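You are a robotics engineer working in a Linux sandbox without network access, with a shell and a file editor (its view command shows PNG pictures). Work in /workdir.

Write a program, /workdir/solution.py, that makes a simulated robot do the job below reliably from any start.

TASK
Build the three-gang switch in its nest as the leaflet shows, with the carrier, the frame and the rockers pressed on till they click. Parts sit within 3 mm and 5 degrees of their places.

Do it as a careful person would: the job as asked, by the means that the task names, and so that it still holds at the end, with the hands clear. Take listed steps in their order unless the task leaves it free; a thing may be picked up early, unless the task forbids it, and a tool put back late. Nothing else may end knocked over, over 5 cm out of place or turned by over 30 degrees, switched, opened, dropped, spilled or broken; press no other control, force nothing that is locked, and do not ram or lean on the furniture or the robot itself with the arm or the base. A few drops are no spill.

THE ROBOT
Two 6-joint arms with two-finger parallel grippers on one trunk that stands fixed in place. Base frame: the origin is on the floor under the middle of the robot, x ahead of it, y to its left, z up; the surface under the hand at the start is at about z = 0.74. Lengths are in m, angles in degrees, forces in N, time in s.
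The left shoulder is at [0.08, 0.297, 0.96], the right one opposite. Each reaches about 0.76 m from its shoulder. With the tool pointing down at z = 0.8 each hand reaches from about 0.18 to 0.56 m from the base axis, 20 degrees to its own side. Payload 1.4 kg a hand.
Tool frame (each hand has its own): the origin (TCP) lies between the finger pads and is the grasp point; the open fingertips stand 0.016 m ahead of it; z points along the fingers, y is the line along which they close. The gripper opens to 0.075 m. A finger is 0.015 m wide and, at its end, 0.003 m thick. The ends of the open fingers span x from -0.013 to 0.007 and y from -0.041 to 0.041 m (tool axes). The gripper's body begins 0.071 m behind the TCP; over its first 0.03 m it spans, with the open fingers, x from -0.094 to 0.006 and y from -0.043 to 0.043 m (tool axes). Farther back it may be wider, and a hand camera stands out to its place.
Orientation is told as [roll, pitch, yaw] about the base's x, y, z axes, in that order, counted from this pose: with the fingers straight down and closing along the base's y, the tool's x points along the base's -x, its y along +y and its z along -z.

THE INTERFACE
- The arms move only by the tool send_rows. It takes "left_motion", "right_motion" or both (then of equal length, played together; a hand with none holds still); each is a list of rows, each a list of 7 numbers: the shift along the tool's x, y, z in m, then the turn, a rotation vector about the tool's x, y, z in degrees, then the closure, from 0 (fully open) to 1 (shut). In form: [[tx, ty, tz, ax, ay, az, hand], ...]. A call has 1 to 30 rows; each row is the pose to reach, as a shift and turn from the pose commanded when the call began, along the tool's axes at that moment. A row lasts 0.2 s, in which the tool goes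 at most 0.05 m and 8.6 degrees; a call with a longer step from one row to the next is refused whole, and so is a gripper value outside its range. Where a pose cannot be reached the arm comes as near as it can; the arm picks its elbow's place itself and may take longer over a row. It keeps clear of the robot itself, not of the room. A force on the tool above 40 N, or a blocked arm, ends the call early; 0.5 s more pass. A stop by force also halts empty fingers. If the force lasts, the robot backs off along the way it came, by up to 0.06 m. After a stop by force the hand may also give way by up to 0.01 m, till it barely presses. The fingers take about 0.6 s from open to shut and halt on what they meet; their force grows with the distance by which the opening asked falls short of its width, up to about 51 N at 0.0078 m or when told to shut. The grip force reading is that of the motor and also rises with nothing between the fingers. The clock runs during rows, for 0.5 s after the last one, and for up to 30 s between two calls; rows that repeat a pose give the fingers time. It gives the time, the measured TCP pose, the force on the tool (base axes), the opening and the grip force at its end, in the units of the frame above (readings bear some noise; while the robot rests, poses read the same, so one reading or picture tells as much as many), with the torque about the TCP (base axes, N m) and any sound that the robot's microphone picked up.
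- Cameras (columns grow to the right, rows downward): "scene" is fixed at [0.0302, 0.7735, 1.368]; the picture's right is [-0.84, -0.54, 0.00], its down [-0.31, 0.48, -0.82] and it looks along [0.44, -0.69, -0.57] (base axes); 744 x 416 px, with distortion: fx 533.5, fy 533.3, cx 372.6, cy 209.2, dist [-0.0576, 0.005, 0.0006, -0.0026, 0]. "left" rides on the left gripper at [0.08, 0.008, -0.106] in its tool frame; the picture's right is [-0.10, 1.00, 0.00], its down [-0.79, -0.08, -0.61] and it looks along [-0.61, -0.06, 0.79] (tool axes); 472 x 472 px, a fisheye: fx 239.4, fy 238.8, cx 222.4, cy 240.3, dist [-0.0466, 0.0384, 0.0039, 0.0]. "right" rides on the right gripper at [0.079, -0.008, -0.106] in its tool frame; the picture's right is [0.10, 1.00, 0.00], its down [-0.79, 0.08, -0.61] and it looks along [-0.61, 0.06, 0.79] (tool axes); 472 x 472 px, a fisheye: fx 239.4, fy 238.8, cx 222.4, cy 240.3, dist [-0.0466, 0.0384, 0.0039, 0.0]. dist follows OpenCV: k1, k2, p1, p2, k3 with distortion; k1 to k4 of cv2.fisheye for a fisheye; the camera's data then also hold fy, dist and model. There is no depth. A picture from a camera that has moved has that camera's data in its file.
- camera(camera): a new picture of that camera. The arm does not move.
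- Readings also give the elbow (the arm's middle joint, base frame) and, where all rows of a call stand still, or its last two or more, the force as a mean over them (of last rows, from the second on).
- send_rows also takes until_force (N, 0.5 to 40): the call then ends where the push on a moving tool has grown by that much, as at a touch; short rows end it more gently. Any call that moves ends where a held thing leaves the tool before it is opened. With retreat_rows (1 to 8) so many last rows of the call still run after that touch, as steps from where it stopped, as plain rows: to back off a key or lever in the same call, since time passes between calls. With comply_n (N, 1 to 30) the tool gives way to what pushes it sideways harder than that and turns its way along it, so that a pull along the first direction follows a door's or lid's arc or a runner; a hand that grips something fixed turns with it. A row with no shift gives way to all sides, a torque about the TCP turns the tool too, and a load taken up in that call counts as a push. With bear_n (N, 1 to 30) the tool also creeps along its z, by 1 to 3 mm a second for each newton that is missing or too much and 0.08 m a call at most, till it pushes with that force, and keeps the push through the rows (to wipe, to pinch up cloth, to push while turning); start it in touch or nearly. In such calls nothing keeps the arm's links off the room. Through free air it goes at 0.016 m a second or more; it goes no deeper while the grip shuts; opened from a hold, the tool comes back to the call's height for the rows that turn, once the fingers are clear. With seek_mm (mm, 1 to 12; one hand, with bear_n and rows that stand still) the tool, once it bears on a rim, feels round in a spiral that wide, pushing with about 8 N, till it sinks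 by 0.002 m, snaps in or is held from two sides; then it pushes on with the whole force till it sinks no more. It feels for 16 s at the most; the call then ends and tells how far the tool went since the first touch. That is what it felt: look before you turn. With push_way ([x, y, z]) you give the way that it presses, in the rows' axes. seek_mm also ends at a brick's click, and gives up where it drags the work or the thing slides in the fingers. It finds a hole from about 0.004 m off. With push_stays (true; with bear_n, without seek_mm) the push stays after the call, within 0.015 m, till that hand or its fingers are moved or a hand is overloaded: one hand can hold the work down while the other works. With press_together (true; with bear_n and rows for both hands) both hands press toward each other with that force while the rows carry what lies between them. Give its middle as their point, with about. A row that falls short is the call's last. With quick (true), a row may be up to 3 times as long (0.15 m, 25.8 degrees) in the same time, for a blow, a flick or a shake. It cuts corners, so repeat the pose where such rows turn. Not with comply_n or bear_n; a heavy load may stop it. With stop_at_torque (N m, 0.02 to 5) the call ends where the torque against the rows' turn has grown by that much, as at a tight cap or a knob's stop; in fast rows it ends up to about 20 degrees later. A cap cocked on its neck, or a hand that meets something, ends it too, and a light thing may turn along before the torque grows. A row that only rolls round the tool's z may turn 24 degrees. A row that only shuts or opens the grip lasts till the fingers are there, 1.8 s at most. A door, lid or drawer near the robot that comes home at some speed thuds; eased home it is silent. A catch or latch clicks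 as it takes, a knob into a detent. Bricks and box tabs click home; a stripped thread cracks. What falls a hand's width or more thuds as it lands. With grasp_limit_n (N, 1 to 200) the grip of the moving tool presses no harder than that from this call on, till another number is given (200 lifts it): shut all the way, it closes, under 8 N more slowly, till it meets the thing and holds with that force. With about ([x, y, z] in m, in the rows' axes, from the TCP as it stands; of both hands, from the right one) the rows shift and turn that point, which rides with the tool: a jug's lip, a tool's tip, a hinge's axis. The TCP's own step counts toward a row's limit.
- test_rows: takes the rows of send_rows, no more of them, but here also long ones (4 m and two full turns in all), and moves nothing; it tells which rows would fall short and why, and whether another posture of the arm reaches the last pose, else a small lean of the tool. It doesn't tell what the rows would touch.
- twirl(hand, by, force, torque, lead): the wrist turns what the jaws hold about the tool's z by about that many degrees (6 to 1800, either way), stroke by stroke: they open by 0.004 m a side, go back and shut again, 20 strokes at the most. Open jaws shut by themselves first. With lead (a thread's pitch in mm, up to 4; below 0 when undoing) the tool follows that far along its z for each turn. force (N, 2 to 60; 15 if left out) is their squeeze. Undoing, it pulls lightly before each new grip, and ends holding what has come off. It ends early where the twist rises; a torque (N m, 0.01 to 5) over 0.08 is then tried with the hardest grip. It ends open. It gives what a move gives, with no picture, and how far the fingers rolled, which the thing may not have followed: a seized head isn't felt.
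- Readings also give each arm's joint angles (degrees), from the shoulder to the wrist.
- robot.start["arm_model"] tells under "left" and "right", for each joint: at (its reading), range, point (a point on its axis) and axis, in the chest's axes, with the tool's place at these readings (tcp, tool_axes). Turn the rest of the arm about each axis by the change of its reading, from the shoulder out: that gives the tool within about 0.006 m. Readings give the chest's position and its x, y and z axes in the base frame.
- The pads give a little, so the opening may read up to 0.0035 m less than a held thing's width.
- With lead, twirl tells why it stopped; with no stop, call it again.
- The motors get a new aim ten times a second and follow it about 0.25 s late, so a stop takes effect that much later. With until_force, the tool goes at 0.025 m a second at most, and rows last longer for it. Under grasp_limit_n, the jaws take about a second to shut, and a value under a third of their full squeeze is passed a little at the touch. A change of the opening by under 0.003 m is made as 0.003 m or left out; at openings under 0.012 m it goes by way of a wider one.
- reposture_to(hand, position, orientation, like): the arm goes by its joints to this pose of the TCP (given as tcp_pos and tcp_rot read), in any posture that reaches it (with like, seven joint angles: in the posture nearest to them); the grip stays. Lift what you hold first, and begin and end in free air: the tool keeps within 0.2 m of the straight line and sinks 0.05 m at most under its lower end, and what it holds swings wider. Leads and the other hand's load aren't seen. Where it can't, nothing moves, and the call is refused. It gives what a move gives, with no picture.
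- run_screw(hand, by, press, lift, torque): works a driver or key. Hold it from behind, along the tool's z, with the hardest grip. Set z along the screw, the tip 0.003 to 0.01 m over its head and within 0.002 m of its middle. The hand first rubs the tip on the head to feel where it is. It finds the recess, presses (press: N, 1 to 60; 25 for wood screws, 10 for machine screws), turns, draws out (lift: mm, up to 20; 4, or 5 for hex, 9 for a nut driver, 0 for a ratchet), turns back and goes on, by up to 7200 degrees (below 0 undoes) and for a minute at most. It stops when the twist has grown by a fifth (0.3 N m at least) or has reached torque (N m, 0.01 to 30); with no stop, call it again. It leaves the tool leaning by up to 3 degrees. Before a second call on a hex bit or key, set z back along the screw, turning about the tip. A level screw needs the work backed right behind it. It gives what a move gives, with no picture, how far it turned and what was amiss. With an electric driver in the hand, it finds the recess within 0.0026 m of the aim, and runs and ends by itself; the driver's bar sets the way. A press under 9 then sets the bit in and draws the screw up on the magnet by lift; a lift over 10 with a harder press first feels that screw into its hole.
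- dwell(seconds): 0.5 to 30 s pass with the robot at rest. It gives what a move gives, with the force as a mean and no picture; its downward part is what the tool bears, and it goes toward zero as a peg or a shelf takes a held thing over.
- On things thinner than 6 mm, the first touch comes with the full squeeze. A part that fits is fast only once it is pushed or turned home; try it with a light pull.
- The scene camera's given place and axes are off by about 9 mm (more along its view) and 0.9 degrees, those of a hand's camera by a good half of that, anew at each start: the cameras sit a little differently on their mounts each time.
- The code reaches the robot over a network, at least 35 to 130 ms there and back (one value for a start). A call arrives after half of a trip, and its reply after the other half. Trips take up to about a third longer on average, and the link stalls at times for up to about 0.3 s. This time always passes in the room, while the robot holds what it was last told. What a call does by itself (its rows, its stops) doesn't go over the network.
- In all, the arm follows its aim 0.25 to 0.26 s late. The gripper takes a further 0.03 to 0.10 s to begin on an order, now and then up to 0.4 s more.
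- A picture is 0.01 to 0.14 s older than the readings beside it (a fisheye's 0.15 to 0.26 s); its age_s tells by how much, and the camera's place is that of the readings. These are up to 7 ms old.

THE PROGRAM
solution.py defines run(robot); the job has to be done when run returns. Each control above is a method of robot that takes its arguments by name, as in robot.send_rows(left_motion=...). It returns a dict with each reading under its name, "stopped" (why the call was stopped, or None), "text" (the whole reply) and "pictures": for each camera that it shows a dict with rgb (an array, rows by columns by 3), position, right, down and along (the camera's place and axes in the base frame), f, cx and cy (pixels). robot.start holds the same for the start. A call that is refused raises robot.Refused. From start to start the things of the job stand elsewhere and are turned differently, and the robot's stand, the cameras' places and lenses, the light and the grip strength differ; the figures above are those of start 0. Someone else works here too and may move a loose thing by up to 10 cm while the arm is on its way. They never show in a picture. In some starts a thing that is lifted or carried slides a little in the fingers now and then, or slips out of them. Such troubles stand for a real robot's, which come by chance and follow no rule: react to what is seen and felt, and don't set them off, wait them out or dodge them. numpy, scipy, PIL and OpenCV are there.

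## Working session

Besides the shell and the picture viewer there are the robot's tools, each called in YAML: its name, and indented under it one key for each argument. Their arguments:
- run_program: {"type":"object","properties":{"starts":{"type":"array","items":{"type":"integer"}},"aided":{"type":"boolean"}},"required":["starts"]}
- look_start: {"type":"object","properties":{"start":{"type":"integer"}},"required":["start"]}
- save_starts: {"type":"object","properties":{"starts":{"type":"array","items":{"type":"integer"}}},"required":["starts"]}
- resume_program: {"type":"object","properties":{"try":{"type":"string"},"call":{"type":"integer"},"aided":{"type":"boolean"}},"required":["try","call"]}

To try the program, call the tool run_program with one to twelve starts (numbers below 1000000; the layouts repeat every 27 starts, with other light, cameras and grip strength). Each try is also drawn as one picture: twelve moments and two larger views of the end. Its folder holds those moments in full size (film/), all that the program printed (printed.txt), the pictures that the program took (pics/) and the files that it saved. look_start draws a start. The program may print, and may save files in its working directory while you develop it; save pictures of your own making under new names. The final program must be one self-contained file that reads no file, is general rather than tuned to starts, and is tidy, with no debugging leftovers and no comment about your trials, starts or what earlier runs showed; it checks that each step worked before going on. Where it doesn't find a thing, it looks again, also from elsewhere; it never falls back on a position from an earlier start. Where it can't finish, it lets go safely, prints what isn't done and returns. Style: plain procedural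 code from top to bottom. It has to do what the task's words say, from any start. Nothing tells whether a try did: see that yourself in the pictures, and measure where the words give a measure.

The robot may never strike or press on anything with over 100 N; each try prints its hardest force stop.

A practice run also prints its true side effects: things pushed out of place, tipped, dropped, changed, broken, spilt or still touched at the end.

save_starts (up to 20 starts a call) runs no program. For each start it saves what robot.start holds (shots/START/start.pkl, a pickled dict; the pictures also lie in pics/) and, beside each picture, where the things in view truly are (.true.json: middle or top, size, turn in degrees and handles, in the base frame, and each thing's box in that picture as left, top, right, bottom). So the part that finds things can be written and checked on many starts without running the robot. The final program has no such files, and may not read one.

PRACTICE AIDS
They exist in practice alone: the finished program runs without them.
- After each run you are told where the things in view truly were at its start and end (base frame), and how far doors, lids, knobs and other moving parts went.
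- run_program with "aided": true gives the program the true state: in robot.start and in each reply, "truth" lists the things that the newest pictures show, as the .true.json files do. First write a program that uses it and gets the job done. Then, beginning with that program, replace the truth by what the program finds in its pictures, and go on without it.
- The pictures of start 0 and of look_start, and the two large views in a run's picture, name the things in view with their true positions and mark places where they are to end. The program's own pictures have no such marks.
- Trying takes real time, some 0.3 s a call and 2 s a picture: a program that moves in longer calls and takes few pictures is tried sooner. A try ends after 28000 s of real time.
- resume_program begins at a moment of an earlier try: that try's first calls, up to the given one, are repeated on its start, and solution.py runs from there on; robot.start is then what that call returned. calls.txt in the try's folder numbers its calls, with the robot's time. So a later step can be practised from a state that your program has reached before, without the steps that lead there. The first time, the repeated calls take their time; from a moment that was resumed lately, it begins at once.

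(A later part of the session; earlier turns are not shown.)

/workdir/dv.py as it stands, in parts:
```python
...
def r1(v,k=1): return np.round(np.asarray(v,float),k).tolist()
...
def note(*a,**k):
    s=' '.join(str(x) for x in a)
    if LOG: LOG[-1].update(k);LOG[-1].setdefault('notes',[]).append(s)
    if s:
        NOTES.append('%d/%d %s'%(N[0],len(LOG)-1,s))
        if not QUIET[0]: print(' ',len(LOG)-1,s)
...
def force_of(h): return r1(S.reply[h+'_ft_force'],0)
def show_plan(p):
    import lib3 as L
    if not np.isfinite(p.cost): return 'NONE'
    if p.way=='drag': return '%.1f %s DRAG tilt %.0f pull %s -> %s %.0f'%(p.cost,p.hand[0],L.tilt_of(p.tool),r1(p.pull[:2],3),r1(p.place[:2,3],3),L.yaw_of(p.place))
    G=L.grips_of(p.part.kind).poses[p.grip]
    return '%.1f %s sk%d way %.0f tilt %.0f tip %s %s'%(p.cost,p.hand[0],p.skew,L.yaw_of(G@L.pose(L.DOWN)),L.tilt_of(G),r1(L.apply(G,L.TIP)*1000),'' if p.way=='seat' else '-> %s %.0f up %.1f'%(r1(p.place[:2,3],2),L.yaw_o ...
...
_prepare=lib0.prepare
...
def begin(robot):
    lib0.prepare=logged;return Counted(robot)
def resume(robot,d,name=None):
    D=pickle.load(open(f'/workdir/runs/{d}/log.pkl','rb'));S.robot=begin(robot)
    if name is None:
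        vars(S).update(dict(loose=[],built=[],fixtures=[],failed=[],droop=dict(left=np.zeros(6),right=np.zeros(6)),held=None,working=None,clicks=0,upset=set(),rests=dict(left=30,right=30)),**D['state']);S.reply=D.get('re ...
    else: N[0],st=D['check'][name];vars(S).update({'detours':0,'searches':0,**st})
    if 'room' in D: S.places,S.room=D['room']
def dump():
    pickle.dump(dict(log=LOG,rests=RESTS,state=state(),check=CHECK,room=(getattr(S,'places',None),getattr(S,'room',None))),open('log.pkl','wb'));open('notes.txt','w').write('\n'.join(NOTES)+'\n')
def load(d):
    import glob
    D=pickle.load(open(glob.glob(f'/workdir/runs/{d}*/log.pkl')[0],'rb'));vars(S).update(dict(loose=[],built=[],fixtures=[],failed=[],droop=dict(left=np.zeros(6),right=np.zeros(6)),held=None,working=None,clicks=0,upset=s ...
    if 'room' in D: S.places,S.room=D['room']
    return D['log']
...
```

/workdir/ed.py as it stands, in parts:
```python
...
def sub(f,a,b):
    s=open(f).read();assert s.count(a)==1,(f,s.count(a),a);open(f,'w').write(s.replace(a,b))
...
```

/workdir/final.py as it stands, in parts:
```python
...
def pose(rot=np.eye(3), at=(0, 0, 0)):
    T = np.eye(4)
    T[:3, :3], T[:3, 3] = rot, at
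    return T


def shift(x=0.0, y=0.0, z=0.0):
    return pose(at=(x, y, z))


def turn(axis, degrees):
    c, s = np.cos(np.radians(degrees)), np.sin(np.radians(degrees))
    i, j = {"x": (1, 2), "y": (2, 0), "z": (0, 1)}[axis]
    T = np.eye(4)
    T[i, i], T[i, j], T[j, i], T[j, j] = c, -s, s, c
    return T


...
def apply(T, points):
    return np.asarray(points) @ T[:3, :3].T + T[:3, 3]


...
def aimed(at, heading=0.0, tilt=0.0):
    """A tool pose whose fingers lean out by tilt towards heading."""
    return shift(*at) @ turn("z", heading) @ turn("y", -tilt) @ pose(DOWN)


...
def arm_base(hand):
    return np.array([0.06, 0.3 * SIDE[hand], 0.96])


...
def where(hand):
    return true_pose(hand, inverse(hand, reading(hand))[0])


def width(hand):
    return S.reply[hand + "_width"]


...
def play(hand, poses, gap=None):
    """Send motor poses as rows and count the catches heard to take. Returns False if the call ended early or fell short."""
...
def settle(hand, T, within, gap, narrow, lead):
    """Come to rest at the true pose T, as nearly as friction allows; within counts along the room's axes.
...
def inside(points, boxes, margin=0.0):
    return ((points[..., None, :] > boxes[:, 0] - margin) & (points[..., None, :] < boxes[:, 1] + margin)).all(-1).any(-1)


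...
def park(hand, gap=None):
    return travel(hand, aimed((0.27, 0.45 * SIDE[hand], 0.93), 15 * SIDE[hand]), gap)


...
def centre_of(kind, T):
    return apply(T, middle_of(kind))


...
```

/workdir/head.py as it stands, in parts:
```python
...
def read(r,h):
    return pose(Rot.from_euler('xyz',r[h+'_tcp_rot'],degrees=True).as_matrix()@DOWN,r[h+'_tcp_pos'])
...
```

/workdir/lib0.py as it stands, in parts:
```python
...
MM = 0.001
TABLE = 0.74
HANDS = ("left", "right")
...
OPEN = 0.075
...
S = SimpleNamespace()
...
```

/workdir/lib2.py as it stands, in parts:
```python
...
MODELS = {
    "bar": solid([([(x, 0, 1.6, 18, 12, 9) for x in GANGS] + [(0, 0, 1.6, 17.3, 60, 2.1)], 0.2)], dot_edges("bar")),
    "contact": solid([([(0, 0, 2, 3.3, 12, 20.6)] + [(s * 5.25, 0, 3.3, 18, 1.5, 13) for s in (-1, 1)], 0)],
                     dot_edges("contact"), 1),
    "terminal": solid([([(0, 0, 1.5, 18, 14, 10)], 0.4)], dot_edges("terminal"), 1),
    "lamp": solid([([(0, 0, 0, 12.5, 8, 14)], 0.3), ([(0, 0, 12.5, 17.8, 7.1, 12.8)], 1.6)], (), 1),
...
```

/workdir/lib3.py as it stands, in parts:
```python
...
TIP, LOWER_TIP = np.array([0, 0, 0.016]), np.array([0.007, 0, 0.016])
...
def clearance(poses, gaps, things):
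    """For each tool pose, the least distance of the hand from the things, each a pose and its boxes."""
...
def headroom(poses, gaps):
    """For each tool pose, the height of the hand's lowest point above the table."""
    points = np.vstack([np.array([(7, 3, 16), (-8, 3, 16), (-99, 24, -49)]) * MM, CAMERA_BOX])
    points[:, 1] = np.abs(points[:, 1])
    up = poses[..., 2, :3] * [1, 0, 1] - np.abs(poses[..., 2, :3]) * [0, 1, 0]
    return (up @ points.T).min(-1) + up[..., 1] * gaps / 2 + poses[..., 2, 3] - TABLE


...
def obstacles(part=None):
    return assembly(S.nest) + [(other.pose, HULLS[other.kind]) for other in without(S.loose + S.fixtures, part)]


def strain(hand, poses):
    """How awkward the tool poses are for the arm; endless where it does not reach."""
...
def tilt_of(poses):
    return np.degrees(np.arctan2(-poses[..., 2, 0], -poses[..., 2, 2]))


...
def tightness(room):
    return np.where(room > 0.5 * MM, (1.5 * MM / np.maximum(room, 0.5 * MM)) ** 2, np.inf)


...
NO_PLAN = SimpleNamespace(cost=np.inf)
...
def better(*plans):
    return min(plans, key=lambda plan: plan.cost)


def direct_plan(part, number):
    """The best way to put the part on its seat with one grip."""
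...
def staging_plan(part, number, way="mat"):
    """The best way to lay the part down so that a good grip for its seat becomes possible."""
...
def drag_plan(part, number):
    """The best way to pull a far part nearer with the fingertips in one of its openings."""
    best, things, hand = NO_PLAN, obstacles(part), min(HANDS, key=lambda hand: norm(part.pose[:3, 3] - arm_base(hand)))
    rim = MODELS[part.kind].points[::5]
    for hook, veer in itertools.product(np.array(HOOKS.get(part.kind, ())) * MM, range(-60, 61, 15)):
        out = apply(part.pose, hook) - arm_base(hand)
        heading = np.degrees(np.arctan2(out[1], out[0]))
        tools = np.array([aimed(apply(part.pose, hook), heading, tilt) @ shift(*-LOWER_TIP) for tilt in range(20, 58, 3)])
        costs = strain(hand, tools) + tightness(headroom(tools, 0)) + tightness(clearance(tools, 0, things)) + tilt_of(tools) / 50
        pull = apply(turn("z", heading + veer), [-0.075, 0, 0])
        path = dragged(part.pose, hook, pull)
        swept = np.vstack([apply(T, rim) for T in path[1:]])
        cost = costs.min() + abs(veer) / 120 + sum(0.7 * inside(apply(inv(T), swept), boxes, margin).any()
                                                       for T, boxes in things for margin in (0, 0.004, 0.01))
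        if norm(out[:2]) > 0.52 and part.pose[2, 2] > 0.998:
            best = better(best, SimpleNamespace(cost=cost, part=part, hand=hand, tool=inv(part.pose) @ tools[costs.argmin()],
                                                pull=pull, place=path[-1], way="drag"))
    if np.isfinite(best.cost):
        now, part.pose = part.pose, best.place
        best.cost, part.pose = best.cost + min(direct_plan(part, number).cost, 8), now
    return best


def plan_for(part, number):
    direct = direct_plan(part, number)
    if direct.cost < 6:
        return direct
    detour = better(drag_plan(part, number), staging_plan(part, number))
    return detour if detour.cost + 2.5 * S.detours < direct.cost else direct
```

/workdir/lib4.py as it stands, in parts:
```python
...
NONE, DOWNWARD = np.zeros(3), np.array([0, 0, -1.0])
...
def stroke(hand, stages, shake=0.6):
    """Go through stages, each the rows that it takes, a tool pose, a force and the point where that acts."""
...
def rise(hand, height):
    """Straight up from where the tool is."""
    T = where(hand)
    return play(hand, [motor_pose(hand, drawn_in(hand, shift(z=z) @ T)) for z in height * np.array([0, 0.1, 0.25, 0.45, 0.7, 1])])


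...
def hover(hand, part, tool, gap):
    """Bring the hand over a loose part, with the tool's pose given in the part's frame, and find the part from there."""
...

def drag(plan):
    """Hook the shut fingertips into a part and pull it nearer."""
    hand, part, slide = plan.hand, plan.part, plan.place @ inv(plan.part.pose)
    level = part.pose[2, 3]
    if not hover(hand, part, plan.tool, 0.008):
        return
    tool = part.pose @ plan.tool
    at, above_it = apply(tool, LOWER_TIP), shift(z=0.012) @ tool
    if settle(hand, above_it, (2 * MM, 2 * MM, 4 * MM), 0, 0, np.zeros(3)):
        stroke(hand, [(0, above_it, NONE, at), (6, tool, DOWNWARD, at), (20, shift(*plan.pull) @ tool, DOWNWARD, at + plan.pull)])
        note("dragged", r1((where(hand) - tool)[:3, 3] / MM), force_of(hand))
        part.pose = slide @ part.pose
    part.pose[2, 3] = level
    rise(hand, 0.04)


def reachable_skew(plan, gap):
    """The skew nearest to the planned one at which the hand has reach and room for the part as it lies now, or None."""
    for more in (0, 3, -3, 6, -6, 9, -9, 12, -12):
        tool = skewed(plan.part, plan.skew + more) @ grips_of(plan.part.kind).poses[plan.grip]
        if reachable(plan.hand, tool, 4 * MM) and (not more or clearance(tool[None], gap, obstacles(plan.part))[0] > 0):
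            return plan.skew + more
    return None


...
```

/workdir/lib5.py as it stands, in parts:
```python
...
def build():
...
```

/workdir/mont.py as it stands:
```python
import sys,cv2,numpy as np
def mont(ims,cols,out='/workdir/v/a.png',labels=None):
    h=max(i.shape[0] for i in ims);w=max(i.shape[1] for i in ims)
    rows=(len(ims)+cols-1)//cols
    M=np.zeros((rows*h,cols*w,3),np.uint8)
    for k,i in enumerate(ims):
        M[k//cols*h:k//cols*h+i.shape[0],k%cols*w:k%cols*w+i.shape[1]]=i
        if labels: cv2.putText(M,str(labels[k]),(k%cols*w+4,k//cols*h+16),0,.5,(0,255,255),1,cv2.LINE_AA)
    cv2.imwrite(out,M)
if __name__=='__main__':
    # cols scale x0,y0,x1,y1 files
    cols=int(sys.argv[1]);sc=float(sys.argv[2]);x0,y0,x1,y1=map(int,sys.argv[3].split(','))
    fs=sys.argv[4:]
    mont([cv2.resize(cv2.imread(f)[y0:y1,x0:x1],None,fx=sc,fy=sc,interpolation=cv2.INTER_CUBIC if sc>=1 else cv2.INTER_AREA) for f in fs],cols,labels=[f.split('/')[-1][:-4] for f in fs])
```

```bash
cd /workdir; cat lib0.py
```

```text
import functools
import itertools
from types import SimpleNamespace

import cv2
import numpy as np
from numpy.linalg import inv, norm
from scipy.optimize import least_squares
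from scipy.spatial.transform import Rotation

MM = 0.001
TABLE = 0.74
HANDS = ("left", "right")
SIDE = {"left": 1, "right": -1}
DOWN = np.diag([-1.0, 1.0, -1.0])
OPEN = 0.075

# What the program has found out so far; run() fills it.
S = SimpleNamespace()


# ---------------------------------------------------------------- poses

def pose(rot=np.eye(3), at=(0, 0, 0)):
    T = np.eye(4)
    T[:3, :3], T[:3, 3] = rot, at
    return T


def shift(x=0.0, y=0.0, z=0.0):
    return pose(at=(x, y, z))


def turn(axis, degrees):
    c, s = np.cos(np.radians(degrees)), np.sin(np.radians(degrees))
    i, j = {"x": (1, 2), "y": (2, 0), "z": (0, 1)}[axis]
    T = np.eye(4)
    T[i, i], T[i, j], T[j, i], T[j, j] = c, -s, s, c
    return T


def twist(v):
    """The pose for a rotation vector (radians) followed by a shift."""
    return pose(cv2.Rodrigues(np.array(v[:3], float))[0], v[3:6])


def untwist(T):
    return np.r_[Rotation.from_matrix(T[:3, :3]).as_rotvec(), T[:3, 3]]


def apply(T, points):
    return np.asarray(points) @ T[:3, :3].T + T[:3, 3]


def angle(A, B):
    return np.degrees(np.arccos(np.clip((np.trace(A[:3, :3].T @ B[:3, :3]) - 1) / 2, -1, 1)))


def blend(A, B, share):
    return A @ twist(untwist(inv(A) @ B) * share)


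def aimed(at, heading=0.0, tilt=0.0):
    """A tool pose whose fingers lean out by tilt towards heading."""
    return shift(*at) @ turn("z", heading) @ turn("y", -tilt) @ pose(DOWN)


def yaw_of(T):
    return np.degrees(np.arctan2(T[1, 0], T[0, 0]))


# ---------------------------------------------------------------- the arms

UPPER_ARM, FOREARM, ELBOW_BEND = 0.264, 0.2522, np.radians(13.76)
WRIST, HAND_LENGTH, HAND_OFFSET, SHOULDER_OFFSET = 0.074, 0.1665, 0.0437, 0.02
JOINT_LOW = np.radians([-140, -80, 10, -86, 6, -115])
JOINT_HIGH = np.radians([165, 114, 170, 86, 174, 115])
STICKING = np.radians([0.35, 0.85, 0.8, 0.5, 0.35, 0.45])
ROCKING = STICKING * [1, 1, -1, 1, -1, 1]
BEAM = np.array([0.151, 0.362, 0.86])
HAND_BALLS = np.array([(x, side * y, z, radius) for side in (-1, 1) for x, y, z, radius in
                       ((-5, 33, -22, 39), (76, 7, -137, 34), (-76, 56, -68, 25))]) * MM


def arm_base(hand):
    return np.array([0.06, 0.3 * SIDE[hand], 0.96])


def forward(hand, q):
    side, up = SIDE[hand], np.array([0, 0, 1.0])
    out = np.array([np.cos(q[0]), -side * np.sin(q[0]), 0])
    across = np.array([-out[1], out[0], 0])
    slope, pitch = q[1] + q[2] - ELBOW_BEND, np.pi - q[1] - q[2] - q[3]
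    down, ahead = out * np.sin(pitch) - up * np.cos(pitch), out * np.cos(pitch) + up * np.sin(pitch)
    wrist = (arm_base(hand) + WRIST * down
             + out * (SHOULDER_OFFSET + UPPER_ARM * np.sin(q[1]) + FOREARM * np.sin(slope))
             + up * (UPPER_ARM * np.cos(q[1]) + FOREARM * np.cos(slope)))
    z = down * np.sin(q[4]) - side * across * np.cos(q[4])
    beside = across * np.sin(q[4]) + side * down * np.cos(q[4])
    x = -ahead * np.cos(q[5]) - side * beside * np.sin(q[5])
    y = beside * np.cos(q[5]) - side * ahead * np.sin(q[5])
    return pose(np.column_stack([x, y, z]), wrist + HAND_OFFSET * x + HAND_LENGTH * z)


def inverse(hand, T):
    """Joint angles for one or many tool poses, and the length the arm has to spare."""
    side = SIDE[hand]
    x, y, z = T[..., :3, 0], T[..., :3, 1], T[..., :3, 2]
    wrist = T[..., :3, 3] - HAND_OFFSET * x - HAND_LENGTH * z - arm_base(hand)
    swing = np.arctan2(wrist[..., 1], wrist[..., 0])
    c, s = np.cos(swing), np.sin(swing)
    pitch = np.arctan2(z[..., 0] * c + z[..., 1] * s, -z[..., 2])
    lean = np.arcsin(np.clip(z[..., 1] * c - z[..., 0] * s, -1, 1))
    far = np.hypot(wrist[..., 0], wrist[..., 1]) - SHOULDER_OFFSET - WRIST * np.sin(pitch)
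    high = wrist[..., 2] + WRIST * np.cos(pitch)
    span = np.hypot(far, high)
    bend = np.arccos(np.clip((span ** 2 - UPPER_ARM ** 2 - FOREARM ** 2) / (2 * UPPER_ARM * FOREARM), -1, 1))
    shoulder = np.arctan2(far, high) - np.arctan2(FOREARM * np.sin(bend), UPPER_ARM + FOREARM * np.cos(bend))
    ahead = np.stack([c * np.cos(pitch), s * np.cos(pitch), np.sin(pitch)], -1)
    roll = np.arctan2((y * ahead).sum(-1), -(x * ahead).sum(-1))
    elbow = bend + ELBOW_BEND
    q = [-side * swing, shoulder, elbow, np.pi - pitch - shoulder - elbow, np.pi / 2 + side * lean, -side * roll]
    return np.stack(q, -1), UPPER_ARM + FOREARM - span


def body_room(T):
    """For one or many tool poses, how far the hand stays from the beam that carries the arms."""
    places = HAND_BALLS[:, :3] @ T[..., :3, :3].swapaxes(-1, -2) + T[..., None, :3, 3]
    outside = np.abs(places) - BEAM
    return (norm(np.maximum(outside, 0), axis=-1) - HAND_BALLS[:, 3]).min(-1)


def reachable(hand, T, spare=0.006):
    q, left_over = inverse(hand, T)
    return (left_over > spare) & (q > JOINT_LOW).all(-1) & (q < JOINT_HIGH).all(-1) & (body_room(T) > 4 * spare - 0.016)


def drawn_in(hand, T, spare=0.005):
    """The pose, brought nearer till the arm has some length to spare: fully stretched, it feels false forces."""
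    way = (arm_base(hand) - T[:3, 3]) * [1, 1, 0]
    for _ in range(4):
        T = shift(*way / norm(way) * max(0, spare - inverse(hand, T)[1])) @ T
    return T


def weight_levers(q):
    """How hard gravity pulls on each joint, in shares of its pull on the stretched arm."""
    pitch = np.pi - q[1] - q[2] - q[3]
    hand = np.sin(pitch) * (0.4 + 0.6 * np.sin(q[4]))
    forearm = 0.8 * np.sin(q[1] + q[2] - ELBOW_BEND) + 0.2 * hand
    return np.array([0, 0.55 * np.sin(q[1]) + 0.45 * forearm, forearm, hand, -np.cos(pitch) * np.cos(q[4]), 0])


def true_pose(hand, q, errors=None):
    """Where the tool really is when the motors read q: offsets, sag and the tool's seat."""
    e = S.errors[hand] if errors is None else errors
    return forward(hand, q + e[:6] + e[6:12] * weight_levers(q)) @ twist(e[12:18])


def motor_pose(hand, T):
    """The pose that the motors read when the tool really is at T."""
    e = S.errors[hand]
    real = inverse(hand, T @ inv(twist(e[12:18])))[0]
    q = real - e[:6]
    return forward(hand, q - e[6:12] * weight_levers(q))


def reading(hand, reply=None):
    reply = reply or S.reply
    rot = Rotation.from_euler("xyz", reply[hand + "_tcp_rot"], degrees=True).as_matrix()
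    return pose(rot @ DOWN, reply[hand + "_tcp_pos"])


def where(hand):
    return true_pose(hand, inverse(hand, reading(hand))[0])


def width(hand):
    return S.reply[hand + "_width"]


def between(A, B, step=0.035, degrees=7.0):
    count = int(np.ceil(max(norm((B - A)[:3, 3]) / step, angle(A, B) / degrees, 1)))
    return [blend(A, B, (k + 1) / count) for k in range(count)]


def play(hand, poses, gap=None):
    """Send motor poses as rows and count the catches heard to take. Returns False if the call ended early or fell short."""
    if gap is not None:
        S.gap[hand] = gap
    closure = float(np.clip(1 - S.gap[hand] / OPEN, 0, 1))
    poses = [drawn_in(hand, T, 3.4 * MM) for T in poses]
    poses = [T for A, B in zip([S.command[hand]] + poses, poses) for T in between(A, B, 0.046, 8.4)]
    for first in range(0, len(poses), 30):
        batch, back = poses[first:first + 30], inv(S.command[hand])
        steps = [untwist(back @ T) for T in batch]
        rows = [[*map(float, v[3:]), *map(float, np.degrees(v[:3])), closure] for v in steps]
        try:
            S.reply = S.robot.send_rows(**{hand + "_motion": rows})
        except S.robot.Refused:
            return False
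        S.command[hand] = batch[-1]
        heard = " ".join(line for line in S.reply["text"].splitlines() if line.startswith("heard"))
        S.clicks += heard.count("snap") + heard.count("click") - heard.count("pop")
        if S.reply["stopped"] or "out of reach" in S.reply["text"]:
            S.command[hand], S.rests[hand] = forward(hand, inverse(hand, reading(hand))[0] - S.droop[hand] / 2), 0
            return False
    return True


def easing(hand, T, rows=16):
    """Rows that rock the joints to and fro about T, ever less, which frees them of their friction."""
    q = inverse(hand, T)[0] - S.droop[hand]
    return [forward(hand, q + ROCKING * strength * (-1) ** k)
            for k, strength in enumerate(np.r_[np.linspace(1.9, 0.4, rows), 0])]


def swing(hand, A, B):
    """Motor poses from A to B with all joints turning evenly."""
    qa, qb = inverse(hand, A)[0], inverse(hand, B)[0]
    count = int(np.ceil(np.degrees(np.abs(qb - qa).max()) / 6)) + 1
    poses = [A]
    for k in range(count):
        poses += between(poses[-1], forward(hand, qa + (qb - qa) * (k + 1) / count), 0.045, 8.2)
    return poses[1:]


def move(hand, T, gap=None):
    """Slowly and straight to the true pose T, and to rest there."""
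    goal = motor_pose(hand, T)
    return play(hand, between(S.command[hand], goal, 0.008) + easing(hand, goal), gap)


def settle(hand, T, within, gap, narrow, lead):
    """Come to rest at the true pose T, as nearly as friction allows; within counts along the room's axes.

    Moving fingers may shake a joint loose, so the pose must also hold once they have gone from gap to narrow.
    lead is how far beyond T the hand is aimed; it is improved in place.
    """
    for attempt in range(6):
        for step in (lambda: move(hand, shift(*lead) @ T, gap), lambda: narrow == gap or play(hand, [S.command[hand]], narrow)):
            if not step():
                return False
            off = (where(hand) - T)[:3, 3]
            if norm(off / within) > 1 + 0.2 * attempt:
                break
        else:
            return True
        if off[2] - lead[2] > 0.012:
            return False
        lead -= off / (attempt + 2.5)
    return norm(off / within) < 3


# ---------------------------------------------------------------- pictures

def project(pic, points):
    """Pixels of points given in the fisheye camera's frame."""
    k, off = pic["dist"], np.hypot(points[..., 0], points[..., 1]) + 1e-12
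    t = np.arctan2(off, points[..., 2])
    t2 = t * t
    scale = t * (1 + t2 * (k[0] + t2 * (k[1] + t2 * (k[2] + t2 * k[3])))) / off
    return np.stack([pic["cx"] + pic["f"] * scale * points[..., 0],
                     pic["cy"] + pic["fy"] * scale * points[..., 1]], -1)


def rays(pic, pixels):
    k = pic["dist"]
    x, y = (pixels[..., 0] - pic["cx"]) / pic["f"], (pixels[..., 1] - pic["cy"]) / pic["fy"]
    off = np.hypot(x, y) + 1e-12
    grid = np.linspace(0, 1.6, 800)
    t = np.interp(off, grid * (1 + k[0] * grid ** 2 + k[1] * grid ** 4 + k[2] * grid ** 6 + k[3] * grid ** 8), grid)
    return np.stack([np.sin(t) * x / off, np.sin(t) * y / off, np.cos(t)], -1)


def given_pose(pic):
    u, _, v = np.linalg.svd(np.column_stack([pic["right"], pic["down"], pic["along"]]))
    return pose(u @ v, pic["position"])


def camera_pose(pic):
    return true_pose(pic["hand"], pic["q"]) @ S.mount[pic["hand"]]


def prepare(pic, hand, gap):
    """Add to a picture the joint angles, the camera's true pose and the colour gradients."""
    pic = dict(pic, hand=hand, gap=gap)
    pic["q"] = inverse(hand, given_pose(pic) @ inv(S.given_mount[hand]))[0]
    pic["pose"] = camera_pose(pic)
    rgb = cv2.GaussianBlur(pic["rgb"].astype(np.float32), (0, 0), 0.6)
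    tones = np.dstack([rgb.mean(2), 2 * (rgb[..., 0] - rgb[..., 1]), 1.5 * (rgb[..., 2] - rgb[..., 1])])
    pic["dx"], pic["dy"] = cv2.Scharr(tones, -1, 1, 0) / 32, cv2.Scharr(tones, -1, 0, 1) / 32
    return pic


def look(hand):
    return prepare(S.robot.camera(camera=hand)["pictures"][hand], hand, width(hand))


def in_view(pic, pixels, margin=4):
    size = np.array(pic["rgb"].shape[1::-1])
    return ((pixels > margin) & (pixels < size - 1 - margin)).all(-1) & (
        norm(pixels - [pic["cx"], pic["cy"]], axis=-1) < 1.02 * pic["f"] - margin)


def lookup(image, pixels):
    at = np.clip(np.rint(pixels).astype(int), 0, np.array(image.shape[1::-1]) - 1)
    return image[at[..., 1], at[..., 0]]


# ---------------------------------------------------------------- edge models

def rectangle(x, y, z, length, depth, inside=0):
    """Four edges; inside is +1 where the inside is brighter, -1 where darker, 0 if either."""
    corners = [(x + a * length / 2, y + b * depth / 2, z) for a, b in ((-1, -1), (1, -1), (1, 1), (-1, 1))]
    return [(corners[k], corners[(k + 1) % 4], inside) for k in range(4)]


def circle(x, y, z, radius, inside=0):
    corners = [(x + 1.05 * radius * np.cos(a), y + 1.05 * radius * np.sin(a), z) for a in np.arange(10) * np.pi / 5]
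    return [(corners[k], corners[(k + 1) % 10], inside) for k in range(10)]


def box_edges(x, y, low, high, length, depth):
    top, foot = rectangle(x, y, high, length, depth), rectangle(x, y, low, length, depth)
    return top + foot + [(a[0], b[0], 0) for a, b in zip(top, foot)]


def spans(boxes):
    """Lowest and highest corners of boxes given in mm as (x, y, low, high, length, depth)."""
    return np.array([[(x - length / 2, y - depth / 2, low), (x + length / 2, y + depth / 2, high)]
                     for x, y, low, high, length, depth in boxes], float).reshape(-1, 2, 3) * MM


def edge_model(edges, boxes=(), step=1.5):
    """Points along edges, and the boxes that may hide them; from mm."""
    points, ways, signs = [np.zeros((0, 3))], [np.zeros((0, 3))], []
    for a, b, sign in edges:
        a, b = np.array(a, float), np.array(b, float)
        length = norm(b - a)
        count = max(1, round((length - 2) / step))
        share = 0.5 + ((np.arange(count) + 0.5) / count - 0.5) * max(length - 2, 0) / length
        points.append(a + share[:, None] * (b - a))
        ways.append(np.tile((b - a) / length, (count, 1)))
        signs += [sign] * count
    return SimpleNamespace(points=np.vstack(points) * MM, ways=np.vstack(ways), signs=np.array(signs, int),
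                           faces=np.zeros((len(signs), 2, 3)), bevels=np.zeros(len(signs)), boxes=spans(boxes))


def picked(model, which):
    return SimpleNamespace(**{name: value if name == "boxes" else value[which] for name, value in vars(model).items()})


def joined(models):
    return SimpleNamespace(**{name: np.concatenate([getattr(m, name) for m in models]) for name in vars(models[0])})


def inside(points, boxes, margin=0.0):
    return ((points[..., None, :] > boxes[:, 0] - margin) & (points[..., None, :] < boxes[:, 1] + margin)).all(-1).any(-1)


def solid(layers, marks=(), step=1.2):
    """The edge model of a body made of layers, each some boxes and the bevel of their outer edges."""
    body, models = spans([box for boxes, _ in layers for box in boxes]), [edge_model(marks, (), step)]
    for boxes, bevel in layers:
        for box in boxes:
            model = edge_model(box_edges(*box), [box], step)
            across = np.sign(model.points - model.boxes[0].mean(0))[:, None] * np.eye(3)
            model.faces = across[np.abs(model.ways) < 0.5].reshape(-1, 2, 3)
            filled = [inside(model.points + 1e-4 * (a * model.faces[:, 0] + b * model.faces[:, 1]), body)
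                      for a, b in ((1, 1), (1, -1), (-1, 1))]
            outer = (np.abs(model.points) > np.abs(spans(boxes)).max((0, 1)) - 1e-6)[:, :2].any(1)
            model.bevels = bevel * MM * outer
            end = np.abs((model.points - model.boxes[0].mean(0)) * model.ways).sum(1) + model.bevels
            whole = end < np.abs((model.boxes[0, 1] - model.boxes[0, 0]) * model.ways).sum(1) / 2
            models.append(picked(model, ~np.any(filled, axis=0) & whole))
    return joined(models)


def outline(model, eye):
    """Where the edges show from this eye, bevels allowed for, and how sharp they look."""
    facing = np.einsum("nij,nj->ni", model.faces, eye - model.points)
    crease = (facing > 0).all(1)
    first = np.where(crease, 0.5, (facing[:, 0] > 0) == (facing.sum(1) > 0))[:, None]
    cut = first * model.faces[:, 0] + (1 - first) * model.faces[:, 1]
    sharp = np.where(crease, 0.5 / (1 + (model.bevels / (0.6 * MM)) ** 2), 1.0)
    return model.points - cut * model.bevels[:, None], sharp


def hidden(points, eye, boxes):
    """Which points the boxes hide from the eye."""
    way = (eye - points + 1e-10)[:, None]
    a, b = (boxes[:, 0] + 2e-5 - points[:, None]) / way, (boxes[:, 1] - 2e-5 - points[:, None]) / way
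    return (np.maximum(np.minimum(a, b).max(2), 0) < np.minimum(np.maximum(a, b).min(2), 1)).any(1)


def edge_pixels(pic, T, points, ways):
    """Pixels and outward normals of edge points; T takes them to the camera's frame."""
    pixels = project(pic, apply(T, points))
    along = project(pic, apply(T, points + ways * 1e-4)) - pixels
    along /= norm(along, axis=1, keepdims=True) + 1e-12
    return pixels, np.column_stack([along[:, 1], -along[:, 0]])


def match_edges(pic, T, model, reach, covered=None):
    """Find in the picture the edge nearest to each visible model point."""
    points, sharp = outline(model, inv(T)[:3, 3])
    pixels, normals = edge_pixels(pic, T, points, model.ways)
    seen = in_view(pic, pixels) & ~hidden(model.points, inv(T)[:3, 3], model.boxes)
    if covered is not None:
        seen &= ~lookup(covered, pixels)
    pixels, normals, signs = pixels[seen], normals[seen], model.signs[seen, None]
    if not seen.any():
        return points[seen], pixels, normals, np.zeros(0), np.zeros(0)
    offsets = np.arange(-np.ceil(2.5 * reach + 1), np.ceil(2.5 * reach + 1) + 0.1, 0.5)
    at = (pixels[:, None] + offsets[:, None] * normals[:, None]).astype(np.float32)
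    slope = (cv2.remap(pic["dx"], at, None, cv2.INTER_CUBIC) * normals[:, None, :1]
             + cv2.remap(pic["dy"], at, None, cv2.INTER_CUBIC) * normals[:, None, 1:])
    strength = np.where(signs == 0, norm(slope, axis=2), np.maximum(0, slope[..., 0] * signs))
    peaks = (strength[:, 1:-1] >= strength[:, :-2]) & (strength[:, 1:-1] > strength[:, 2:])
    merit = peaks * np.sqrt(strength[:, 1:-1]) * np.exp(-0.5 * (offsets[1:-1] / (1.5 * reach)) ** 2)
    row, k = np.arange(len(pixels)), merit.argmax(1) + 1
    before, peak, after = strength[row, k - 1], strength[row, k], strength[row, k + 1]
    off = offsets[k] + np.clip(0.25 * (before - after) / np.minimum(before - 2 * peak + after, -1e-6), -0.5, 0.5)
    weights = (merit.max(1) > 0) * peak ** 2 / (peak ** 2 + 16) * np.exp(-0.5 * (off / reach) ** 2)
    return points[seen], pixels + normals * off[:, None], normals, weights * sharp[seen], sharp[seen]


def fit_edges(views, T, spread, reaches=(3, 2, 1.5, 1, 1, 0.7, 0.7), seat=np.eye(4)):
    """Move the pose T till the model's edges lie on those in the pictures.

    views holds (picture, camera pose, model, covered pixels). spread says how far T may be
    off about (degrees) and along (mm) its own axes; the model sits at seat in T.
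    Returns the model's pose and the share of its edges found.
    """
    scale, v, score = np.r_[np.radians(spread[:3]), np.array(spread[3:]) * MM], np.zeros(6), 0.0
    for reach in reaches:
        normal, side, found = np.eye(6), v.copy(), np.zeros(2)
        for pic, camera, model, covered in views:
            start = inv(camera) @ T
            points, pixels, normals, weights, worth = match_edges(pic, start @ twist(v * scale) @ seat, model, reach, covered)
            misses = [((project(pic, apply(start @ twist((v + d) * scale) @ seat, points)) - pixels) * normals).sum(1)
                      for d in np.vstack([np.zeros(6), np.eye(6) * 1e-3])]
            slopes = (np.array(misses[1:]) - misses[0]) / 1e-3
            normal += (slopes * weights) @ slopes.T
            side += (slopes * weights) @ misses[0]
            found += weights.sum(), worth.sum()
        v -= np.linalg.solve(normal, side)
        score = found[0] / max(found[1], 10)
    return T @ twist(v * scale) @ seat, score


def search_edges(pic, T, model, pixels_off, yaws=(0,), scales=(1,), covered=None):
    """The pose near T (model to camera) whose edges fit best, over shifts, turns and distances."""
    slope = cv2.GaussianBlur(np.dstack([pic["dx"][..., 0], pic["dy"][..., 0]]), (0, 0), 1.2)
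    slope /= norm(slope, axis=2, keepdims=True) + 4
    if covered is not None:
        slope[covered] = 0
    pad = 2 * pixels_off + 1
    slope = np.pad(slope, ((pad, pad), (pad, pad), (0, 0)))
    seen = ~hidden(model.points, inv(T)[:3, 3], model.boxes)
    seen &= np.cumsum(seen) % max(1, seen.sum() // 200) == 0
    best = (-np.inf, T, np.zeros(2))
    for yaw, scale in itertools.product(yaws, scales):
        tried = T @ turn("z", yaw)
        tried[:3, 3] *= scale
        pixels, normals = edge_pixels(pic, tried, model.points[seen], model.ways[seen])
        corners = np.clip(np.rint(pixels).astype(int) + pad - pixels_off, 0, np.array(slope.shape[1::-1]) - pad)
        votes = np.zeros((pad, pad), np.float32)
        for (u, v), normal, sign in zip(corners, normals.astype(np.float32), model.signs[seen]):
            vote = slope[v:v + pad, u:u + pad] @ normal
            votes += vote * sign if sign else 0.6 * np.abs(vote)
        if votes.max() > best[0]:
            best = (votes.max(), tried, np.array(np.unravel_index(votes.argmax(), votes.shape))[::-1] - pixels_off)
    _, T, off = best
    middle = project(pic, T[:3, 3])
    return twist(np.r_[np.cross(rays(pic, middle), rays(pic, middle + off)), 0, 0, 0]) @ T


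# ---------------------------------------------------------------- the fingers

def finger_model(gap):
    """The fingers' outline as their own camera sees it, in the tool's frame."""
    edges = []
    for side in (-1, 1):
        for a, b in (((6.8, 2.6, 15), (6.8, 5.6, -2)), ((7, 6.3, -9), (7, 16.1, -33)),
                     ((-11, -0.1, 14), (-41.6, 1.55, -22)), ((7, -0.3, 16), (7, 2.7, 16))):
            edges.append((*[(x, side * (gap / MM / 2 + y), z) for x, y, z in (a, b)], 0))
    model = edge_model(edges, step=1.5)
    return picked(model, np.repeat(np.arange(len(model.points)), np.where(model.points[:, 2] > 15.9 * MM, 4, 1)))


def fill(mask, pic, T, corners, value=1):
    """Paint the outline of a convex body with these corners."""
    pairs = np.array(list(itertools.combinations(range(len(corners)), 2)))
    share = np.linspace(0, 1, 5)[:, None, None]
    points = (corners[pairs[:, 0]] * share + corners[pairs[:, 1]] * (1 - share)).reshape(-1, 3)
    outline = cv2.convexHull(np.rint(project(pic, apply(T, points)) * 8).astype(np.int32))
    cv2.fillConvexPoly(mask, outline, value, cv2.LINE_8, 3)


def finger_pieces(gap):
    """Each finger as convex pieces, in the tool's frame."""
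    levels = [(16, -6.5, 0, 2.5), (-6, -25, 0, 6.3), (-45, -60, 0, 22), (-62, -94, 0, 24)]
    return [np.array([(x, side * (gap / MM / 2 + y), z) for z, back, inner, outer in pair
                      for x, y in ((7, inner), (7, outer), (back, inner), (back, inner + 2.5))]) * MM
            for side in (-1, 1) for pair in zip(levels, levels[1:])]


def hand_mask(pic, margin=2):
    """The pixels that the hand itself covers."""
    mask, T = np.zeros(pic["rgb"].shape[:2], np.uint8), inv(S.mount[pic["hand"]])
    for piece in finger_pieces(pic["gap"]):
        fill(mask, pic, T, piece)
    mask[int(project(pic, apply(T, [0.007, 0, -0.05]))[1]):] = 1
    return cv2.dilate(mask, np.ones((2 * margin + 1,) * 2, np.uint8)) > 0


def covered_in(pic):
    if "covered" not in pic:
        pic["covered"] = hand_mask(pic)
    return pic["covered"]


# ---------------------------------------------------------------- the nest
# Its frame: origin in the middle of the housing's top, x along it towards the lamp, y towards the bar.

PITCH = 30
FIXTURE_EDGES = [edge for a in (-1, 1) for edge in rectangle(a * 57.5, 0, -6.6, 9.5, 29.6, 1) + [
    edge for b in (-1, 1) for edge in rectangle(a * 34, b * 31.45, -6.6, 21.7, 9.7, 1)
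    + circle(a * 66.8, b * 37.8, -13.3, 4.1, 1)]]
HOUSING_EDGES = (rectangle(0, 0, 0, 104, 52, 1) + rectangle(0, 17.95, 0, 72.3, 9.1, -1)
                 + rectangle(44.45, 0.25, 0, 8.4, 14.4, -1)
                 + [edge for x in (-PITCH, 0, PITCH) for edge in
                    rectangle(x, 0.4, 0, 12.4, 20.55, -1) + rectangle(x, -17.35, 0, 14.4, 10.1, -1)])
HOUSING_BOX = (0, 0, -14, 0, 104, 52)
EMPTY_NEST = edge_model(FIXTURE_EDGES + HOUSING_EDGES, [HOUSING_BOX], 2)


def start_up(robot):
    S.robot, S.reply = robot, robot.start
    S.command = {hand: reading(hand) for hand in HANDS}
    S.loose, S.built, S.fixtures, S.failed, S.held, S.working = [], [], [], [], None, None
    S.droop = {hand: np.zeros(6) for hand in HANDS}
    S.gap = {hand: OPEN for hand in HANDS}
    S.rests = {hand: 30 for hand in HANDS}
    S.errors = {hand: np.zeros(18) for hand in HANDS}
    S.gains, S.given_mount, S.mount, S.sightings, S.nest, S.clicks = {}, {}, {}, [], None, 0
    S.detours, S.searches, S.in_order = 0, 0, []
    for hand in HANDS:
        model = robot.start["arm_model"][hand]
        u, _, v = np.linalg.svd(np.array(model["tool_axes"]).T)
        tool = pose(u @ v, robot.start[hand + "_tcp_pos"])
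        S.given_mount[hand] = S.mount[hand] = inv(tool) @ given_pose(robot.start["pictures"][hand])


def fit_mount(hand, pics):
    """Where the camera really sits on the hand, from the fingers' outline at several openings."""
    views = [(pic, np.eye(4), finger_model(pic["gap"]), None) for pic in pics]
    by_hue = [(dict(pic, dx=pic["dx"][..., [1, 1]], dy=pic["dy"][..., [1, 1]]), *rest) for pic, *rest in views]
    given, spread, best = inv(S.given_mount[hand]), (0.4, 0.4, 0.4, 10, 10, 10), (0, None)
    for along, (pic, _, model, _) in itertools.product(np.arange(-0.018, 0.013, 0.006), by_hue[::2]):
        T = pose(given[:3, :3], search_edges(pic, shift(z=along) @ given, model, 26)[:3, 3])
        best = max(best, fit_edges(by_hue, T, spread, (4, 3, 3, 2, 2, 1.5))[::-1], key=lambda found: found[0])
    T, score = fit_edges(views, best[1], spread, (1.5, 1, 1, 0.7, 0.7))
    return score, inv(T)
```

```bash
cd /workdir; python sh.py 047_start177 "[121,122,159,160]" "(100,372,100,372)" 4 1 1200; cat sh.py
```

```text
from dv import *
from lib4 import *
from mont import mont
def draw(im,l,m,T,box,sc,col):
    T=inv(l['pose'])@T;eye=inv(T)[:3,3]
    pts=outline(m,eye)[0][~hidden(m.points,eye,m.boxes)]
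    for u,v in project(l,apply(T,pts)): cv2.circle(im,(int(((u-box[0]+.5)*sc-.5)*8),int(((v-box[2]+.5)*sc-.5)*8)),5,col,-1,cv2.LINE_AA,3)
def zoom(l,box,sc,over=True):
    x0,x1,y0,y1=box
    im=cv2.resize(bgr(l)[y0:y1,x0:x1],None,fx=sc,fy=sc,interpolation=cv2.INTER_CUBIC if sc>1 else cv2.INTER_AREA);im=(255*(im/255.)**.75).astype(np.uint8)
    if over and 'nest' in l: S.built=l['built'];draw(im,l,nest_model(),l['nest'],box,sc,(255,255,0))
    if over and 'part' in l: draw(im,l,MODELS[l['part'][0]],l['part'][1],box,sc,(255,0,255))
    return im
if __name__=='__main__':
    # run idx [box] [cols] [overlay] [width]
    a=sys.argv[1:]+[None]*4;L=load(a[0]);idx=eval(a[1]);box=eval(a[2]) if a[2] and a[2]!='-' else (120,330,120,320);cols=int(a[3] or 4)
    mont([zoom(L[k],box,int(a[5] or 1600)/cols/(box[1]-box[0]),a[4]!='0') for k in idx],cols,labels=[f"{k} {L[k]['tag']}" for k in idx])
```

View /workdir/v/a.png

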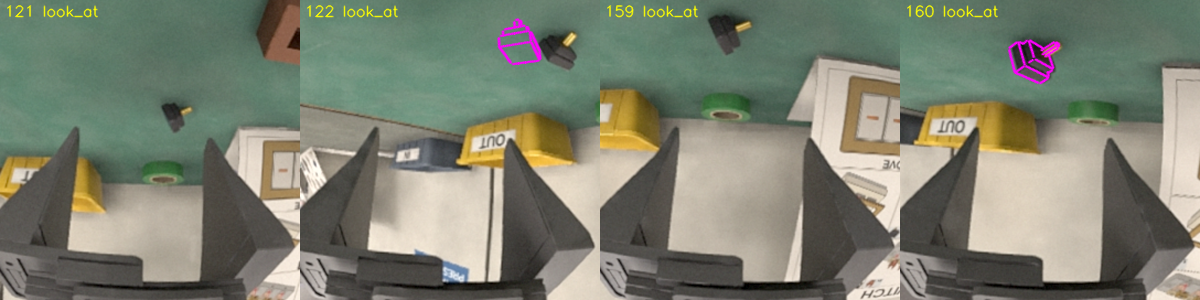

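```bash
cd /workdir; cat ed.py; cp lib3.py bak/lib3_047.py; cp lib4.py bak/lib4_047.py; cp lib5.py bak/lib5_047.py
python - <<'E'
import re
s=open('lib3.py').read()
s=s.replace('''            best = better(best, SimpleNamespace(cost=cost, part=part, hand=hand, tool=inv(part.pose) @ tools[costs.argmin()],
                                                pull=pull, place=path[-1], way="drag"))
''','''            best = better(best, SimpleNamespace(cost=cost, part=part, hand=hand, tool=inv(part.pose) @ tools[costs.argmin()],
                                                gap=0, pull=pull, place=path[-1], way="drag"))
''')
s=s.replace('''def plan_for(part, number):''','''def fetch_plan(part):
    """The best way to draw a part that offers no proper grip to a handier place, caught anyhow between the fingers."""
    best, things, centre = NO_PLAN, obstacles(part), centre_of(part.kind, part.pose)
    points = apply(part.pose, MODELS[part.kind].points)
    for hand, heading in itertools.product(HANDS, range(-90, 91, 10)):
        ground = shift(*centre[:2], TABLE) @ turn("z", heading)
        across = apply(inv(ground), points)[:, 1]
        tip, gap = (0.006, (across.max() + across.min()) / 2, 0.003), np.ptp(across) + 0.014
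        tools = np.array([ground @ aimed(tip, 0, tilt) @ shift(*-LOWER_TIP) for tilt in range(0, 58, 3)])
        costs = strain(hand, tools) + tightness(headroom(tools, gap)) + tightness(clearance(tools, gap, things))
        tool = tools[costs.argmin()]
        for way in range(0, 360, 20) if np.isfinite(costs.min()) and gap < OPEN else ():
            pull = apply(turn("z", way), [0.1, 0, 0])
            path = np.array([shift(*pull * share) @ tool for share in np.linspace(0.1, 1, 10)])
            swept = np.vstack([points[::5] + pull * share for share in np.linspace(0.1, 1, 10)])
            cost = (12 + costs.min() + strain(hand, path[-1]) + abs(norm((centre + pull - arm_base(hand))[:2]) - 0.42) / 0.05
                    + 3 * (clearance(path, gap, things).min() < 0)
                    + sum(inside(apply(inv(T), swept), boxes, margin).any() for T, boxes in things for margin in (0, 0.01, 0.02)))
            best = better(best, SimpleNamespace(cost=cost, part=part, hand=hand, tool=inv(part.pose) @ tool,
                                                gap=gap, pull=pull, place=shift(*pull) @ part.pose, way="drag"))
    return best


def plan_for(part, number):''')
s=s.replace('''    return detour if detour.cost + 2.5 * S.detours < direct.cost else direct
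''','''    plan = detour if detour.cost + 2.5 * S.detours < direct.cost else direct
    return plan if plan.cost < 14 else better(plan, fetch_plan(part))
''')
open('lib3.py','w').write(s)
s=open('lib4.py').read()
a=s.index('def drag(plan):');b=s.index('def reachable_skew')
s=s[:a]+'''def drag(plan):
    """Hook the shut fingertips into a part, or shut them around it, and pull it over the mat."""
    hand, part, slide = plan.hand, plan.part, plan.place @ inv(plan.part.pose)
    level = part.pose[2, 3]
    if not hover(hand, part, plan.tool, min(plan.gap + 0.008, OPEN)):
        return
    tool = part.pose @ plan.tool
    at, above_it = apply(tool, LOWER_TIP), shift(z=0.012) @ tool
    if settle(hand, above_it, (2 * MM, 2 * MM, 4 * MM), plan.gap, plan.gap, np.zeros(3)):
        stroke(hand, [(0, above_it, NONE, at), (6, tool, DOWNWARD, at)])
        play(hand, [S.command[hand]] * 3, 0)
        note("caught %.1f" % (width(hand) / MM), r1((where(hand) - tool)[:3, 3] / MM))
        stroke(hand, [(0, tool, DOWNWARD, at), (20, shift(*plan.pull) @ tool, DOWNWARD, at + plan.pull)])
        play(hand, [S.command[hand]] * 3, plan.gap)
        note("dragged", r1((where(hand) - tool)[:3, 3] / MM), force_of(hand))
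        part.pose = slide @ part.pose
    part.pose[2, 3] = level
    rise(hand, 0.04)


'''+s[b:]
open('lib4.py','w').write(s)
E
cat > t52.py <<'E'
from dv import *
from lib5 import *
import time
L=load('047_start177')
for p in S.loose:
    if p.kind=='toggle':
        S.failed=[];t=time.time();pl=plan_for(p,1);print(show_plan(pl),time.time()-t)
        t=time.time();f=fetch_plan(p);print(show_plan(f),f.gap,tilt_of(p.pose@f.tool),time.time()-t)
        p.pose=pl.place;print(show_plan(plan_for(p,1)))
E
python t52.py; cat part_dev.py; cat drop_dev.py
```

```text
import re
def sub(f,a,b):
    s=open(f).read();assert s.count(a)==1,(f,s.count(a),a);open(f,'w').write(s.replace(a,b))
def fn(f,name,new):
    """replace a whole top-level function (new may hold several, or be empty)"""
    s=open(f).read();m=re.search(r'(^@[^\n]*\n)?^def %s\(.*?(?=^\S|\Z)'%name,s,re.S|re.M);assert m,(f,name)
    tail=m.group(0)[len(m.group(0).rstrip('\n')):]
    open(f,'w').write(s[:m.start()]+(new.strip('\n')+tail if new else '')+s[m.end():])
15.8 r DRAG tilt 36 pull [-0.094, -0.034] -> [0.631, -0.365] -168 5.288079261779785
15.8 r DRAG tilt 36 pull [-0.094, -0.034] -> [0.631, -0.365] -168 0.043831807149736654 54.0 1.015801191329956
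13.6 r DRAG tilt 85 pull [-0.1, 0.0] -> [0.531, -0.365] -168
import sys;sys.path.insert(0,'/workdir')
import dv,lib5
from lib0 import S
def run(robot):
  try:
    dv.QUIET[0]=True
    lib5.FITS_ALL=dict(lib5.FITS)
    def build():
        S.loose=S.loose
        for kind in ('carrier','toggle','frame','rocker'):
            for number in (0,2,1)[:lib5.COUNTS[kind] if kind!='rocker' else 1]:
                if not lib5.build_in(kind,number): return
                S.built.append((kind,number));checkpoint(f"done {kind}{number}")
    lib5.build=build
    lib5.run(dv.begin(robot))
  finally: dv.dump()
import sys;sys.path.insert(0,'/workdir')
import dv,lib5
from lib4 import *
def run(robot):
  try:
    dv.QUIET[0]=True
    rng=np.random.default_rng(int(robot.start['pictures']['left']['rgb'].sum()))
    todo={(k,int(rng.integers(COUNTS[k]))) for k in FITS};real=lib5.put_on
    def put_on(hand,seat):
        kind=S.held.kind;key=(kind,sum(b[0]==kind for b in S.built))
        if key not in todo: return real(hand,seat)
        todo.remove(key)
        top=max(apply(inv(S.nest)@T,corners(b))[...,2].max() for T,b in assembly(S.nest))
        for _ in range(50):
            wide=rng.choice([.006,.03]);T=S.nest@shift(*rng.normal(size=2)*wide*[1,.6],top+.006-seat[2,3])@seat@turn('z',rng.normal()*wide*600)@turn('y',rng.normal()*8)
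            if reachable(hand,T@inv(S.held.pose)): break
        travel(hand,T@inv(S.held.pose));play(hand,[S.command[hand]]*3,min(OPEN,S.held.width+.02));note('LOST',kind);S.held=None
        return False
    lib5.put_on=put_on
    lib5.run(dv.begin(robot))
  finally: dv.dump()
```

```bash
cd /workdir; python - <<'E'
from ed import *
sub('lib3.py','''    plan = detour if detour.cost + 2.5 * S.detours < direct.cost else direct
    return plan if plan.cost < 14 else better(plan, fetch_plan(part))
''','''    plan, fetch = detour if detour.cost + 2.5 * S.detours < direct.cost else direct, fetch_plan(part)
    return fetch if fetch.cost + 2.5 * S.detours < plan.cost else plan
''')
E
cat > t52.py <<'E'
from dv import *
from lib5 import *
import time
L=load('047_start177')
for p in S.loose:
    if p.kind=='toggle':
      for k in range(3):
        S.failed=[];S.detours=k;t=time.time();pl=plan_for(p,1);print(show_plan(pl),time.time()-t,'|',show_plan(direct_plan(p,1)),'|',show_plan(staging_plan(p,1)))
        if pl.way!='drag': break
        p.pose=pl.place
E
python t52.py
cat > solution.py <<'E'
import sys;sys.path.insert(0,'/workdir')
import dv,lib5,lib0
from lib4 import *
def run(robot):
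  try:
    dv.QUIET[0]=True
    dv.begin(robot);dv.resume(robot,'047_start177','done toggle2')
    S.in_order=[dv._prepare(p,p['hand'],p['gap'])|{'pose':p['pose']} for p in S.in_order]
    lib5.build()
    for hand in HANDS: park(hand,OPEN)
  finally: dv.dump()
E
```

```text
15.8 r DRAG tilt 36 pull [-0.094, -0.034] -> [0.631, -0.365] -168 5.959475040435791 | NONE | NONE
13.6 r DRAG tilt 85 pull [-0.1, 0.0] -> [0.531, -0.365] -168 6.920557260513306 | NONE | 16.2 r sk8 way -90 tilt 111 tip [0.0, 0.0, 24.5] -> [0.35, 0.05] -30 up 0.4
15.3 r sk-21 way 90 tilt 30 tip [-0.0, -4.0, 24.5]  13.921833276748657 | 15.3 r sk-21 way 90 tilt 30 tip [-0.0, -4.0, 24.5]  | 14.7 r sk0 way -90 tilt 99 tip [-0.0, 0.0, 24.5] -> [0.35, 0.05] -30 up 0.4
```

resume_program:
  try: "047_start177"
  call: 450
  aided: true

```text
start 177: the program ran to its end; ended at 1659 s after 217 calls; force stops 0; side effects: none; picture: runs/048_start177/film.png
truly, at the start (base frame, m): common bar middle [0.656, 0.132, 0.749], turned -96.0 degrees; screw terminal middle [0.597, 0.176, 0.749], turned 84.0 degrees; seesaw contact middle [0.48, 0.215, 0.749], turned 30.0 degrees; plunger toggle middle [0.333, -0.069, 0.753], turned -160.0 degrees; screw terminal middle [0.398, -0.021, 0.749], turned -176.0 degrees; seesaw contact middle [0.519, 0.193, 0.749], turned 65.0 degrees; plunger toggle middle [0.655, -0.375, 0.753], turned 154.0 degrees; screw terminal middle [0.497, 0.099, 0.749], turned -45.0 degrees; seesaw contact middle [0.415, 0.268, 0.749], turned 10.0 degrees; plunger toggle middle [0.518, -0.164, 0.753], turned -106.0 degrees; toggle carrier middle [0.433, 0.382, 0.749], turned -159.0 degrees; gold frame middle [0.331, -0.343, 0.752], turned -172.0 degrees;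 white rocker middle [0.447, -0.002, 0.746], turned 99.0 degrees; white rocker middle [0.532, -0.24, 0.746], turned -129.0 degrees; white rocker middle [0.612, -0.05, 0.746], turned 59.0 degrees; switch housing middle [0.518, -0.02, 0.757], turned -90.0 degrees
truly, at the end (base frame, m): plunger toggle middle [0.518, -0.05, 0.773], turned 91.0 degrees; plunger toggle middle [0.517, -0.02, 0.773], turned 90.0 degrees; toggle carrier middle [0.518, -0.02, 0.769], turned 90.0 degrees; gold frame middle [0.518, -0.02, 0.779], turned -90.0 degrees; white rocker middle [0.518, -0.05, 0.786], turned 91.0 degrees; white rocker middle [0.518, -0.02, 0.786], turned -90.0 degrees; white rocker middle [0.518, 0.01, 0.786], turned 89.0 degrees; frame rest middle [0.445, -0.361, 0.747], turned -69.0 degrees; toggle holder middle [0.618, -0.22, 0.751], turned -90.0 degrees
```

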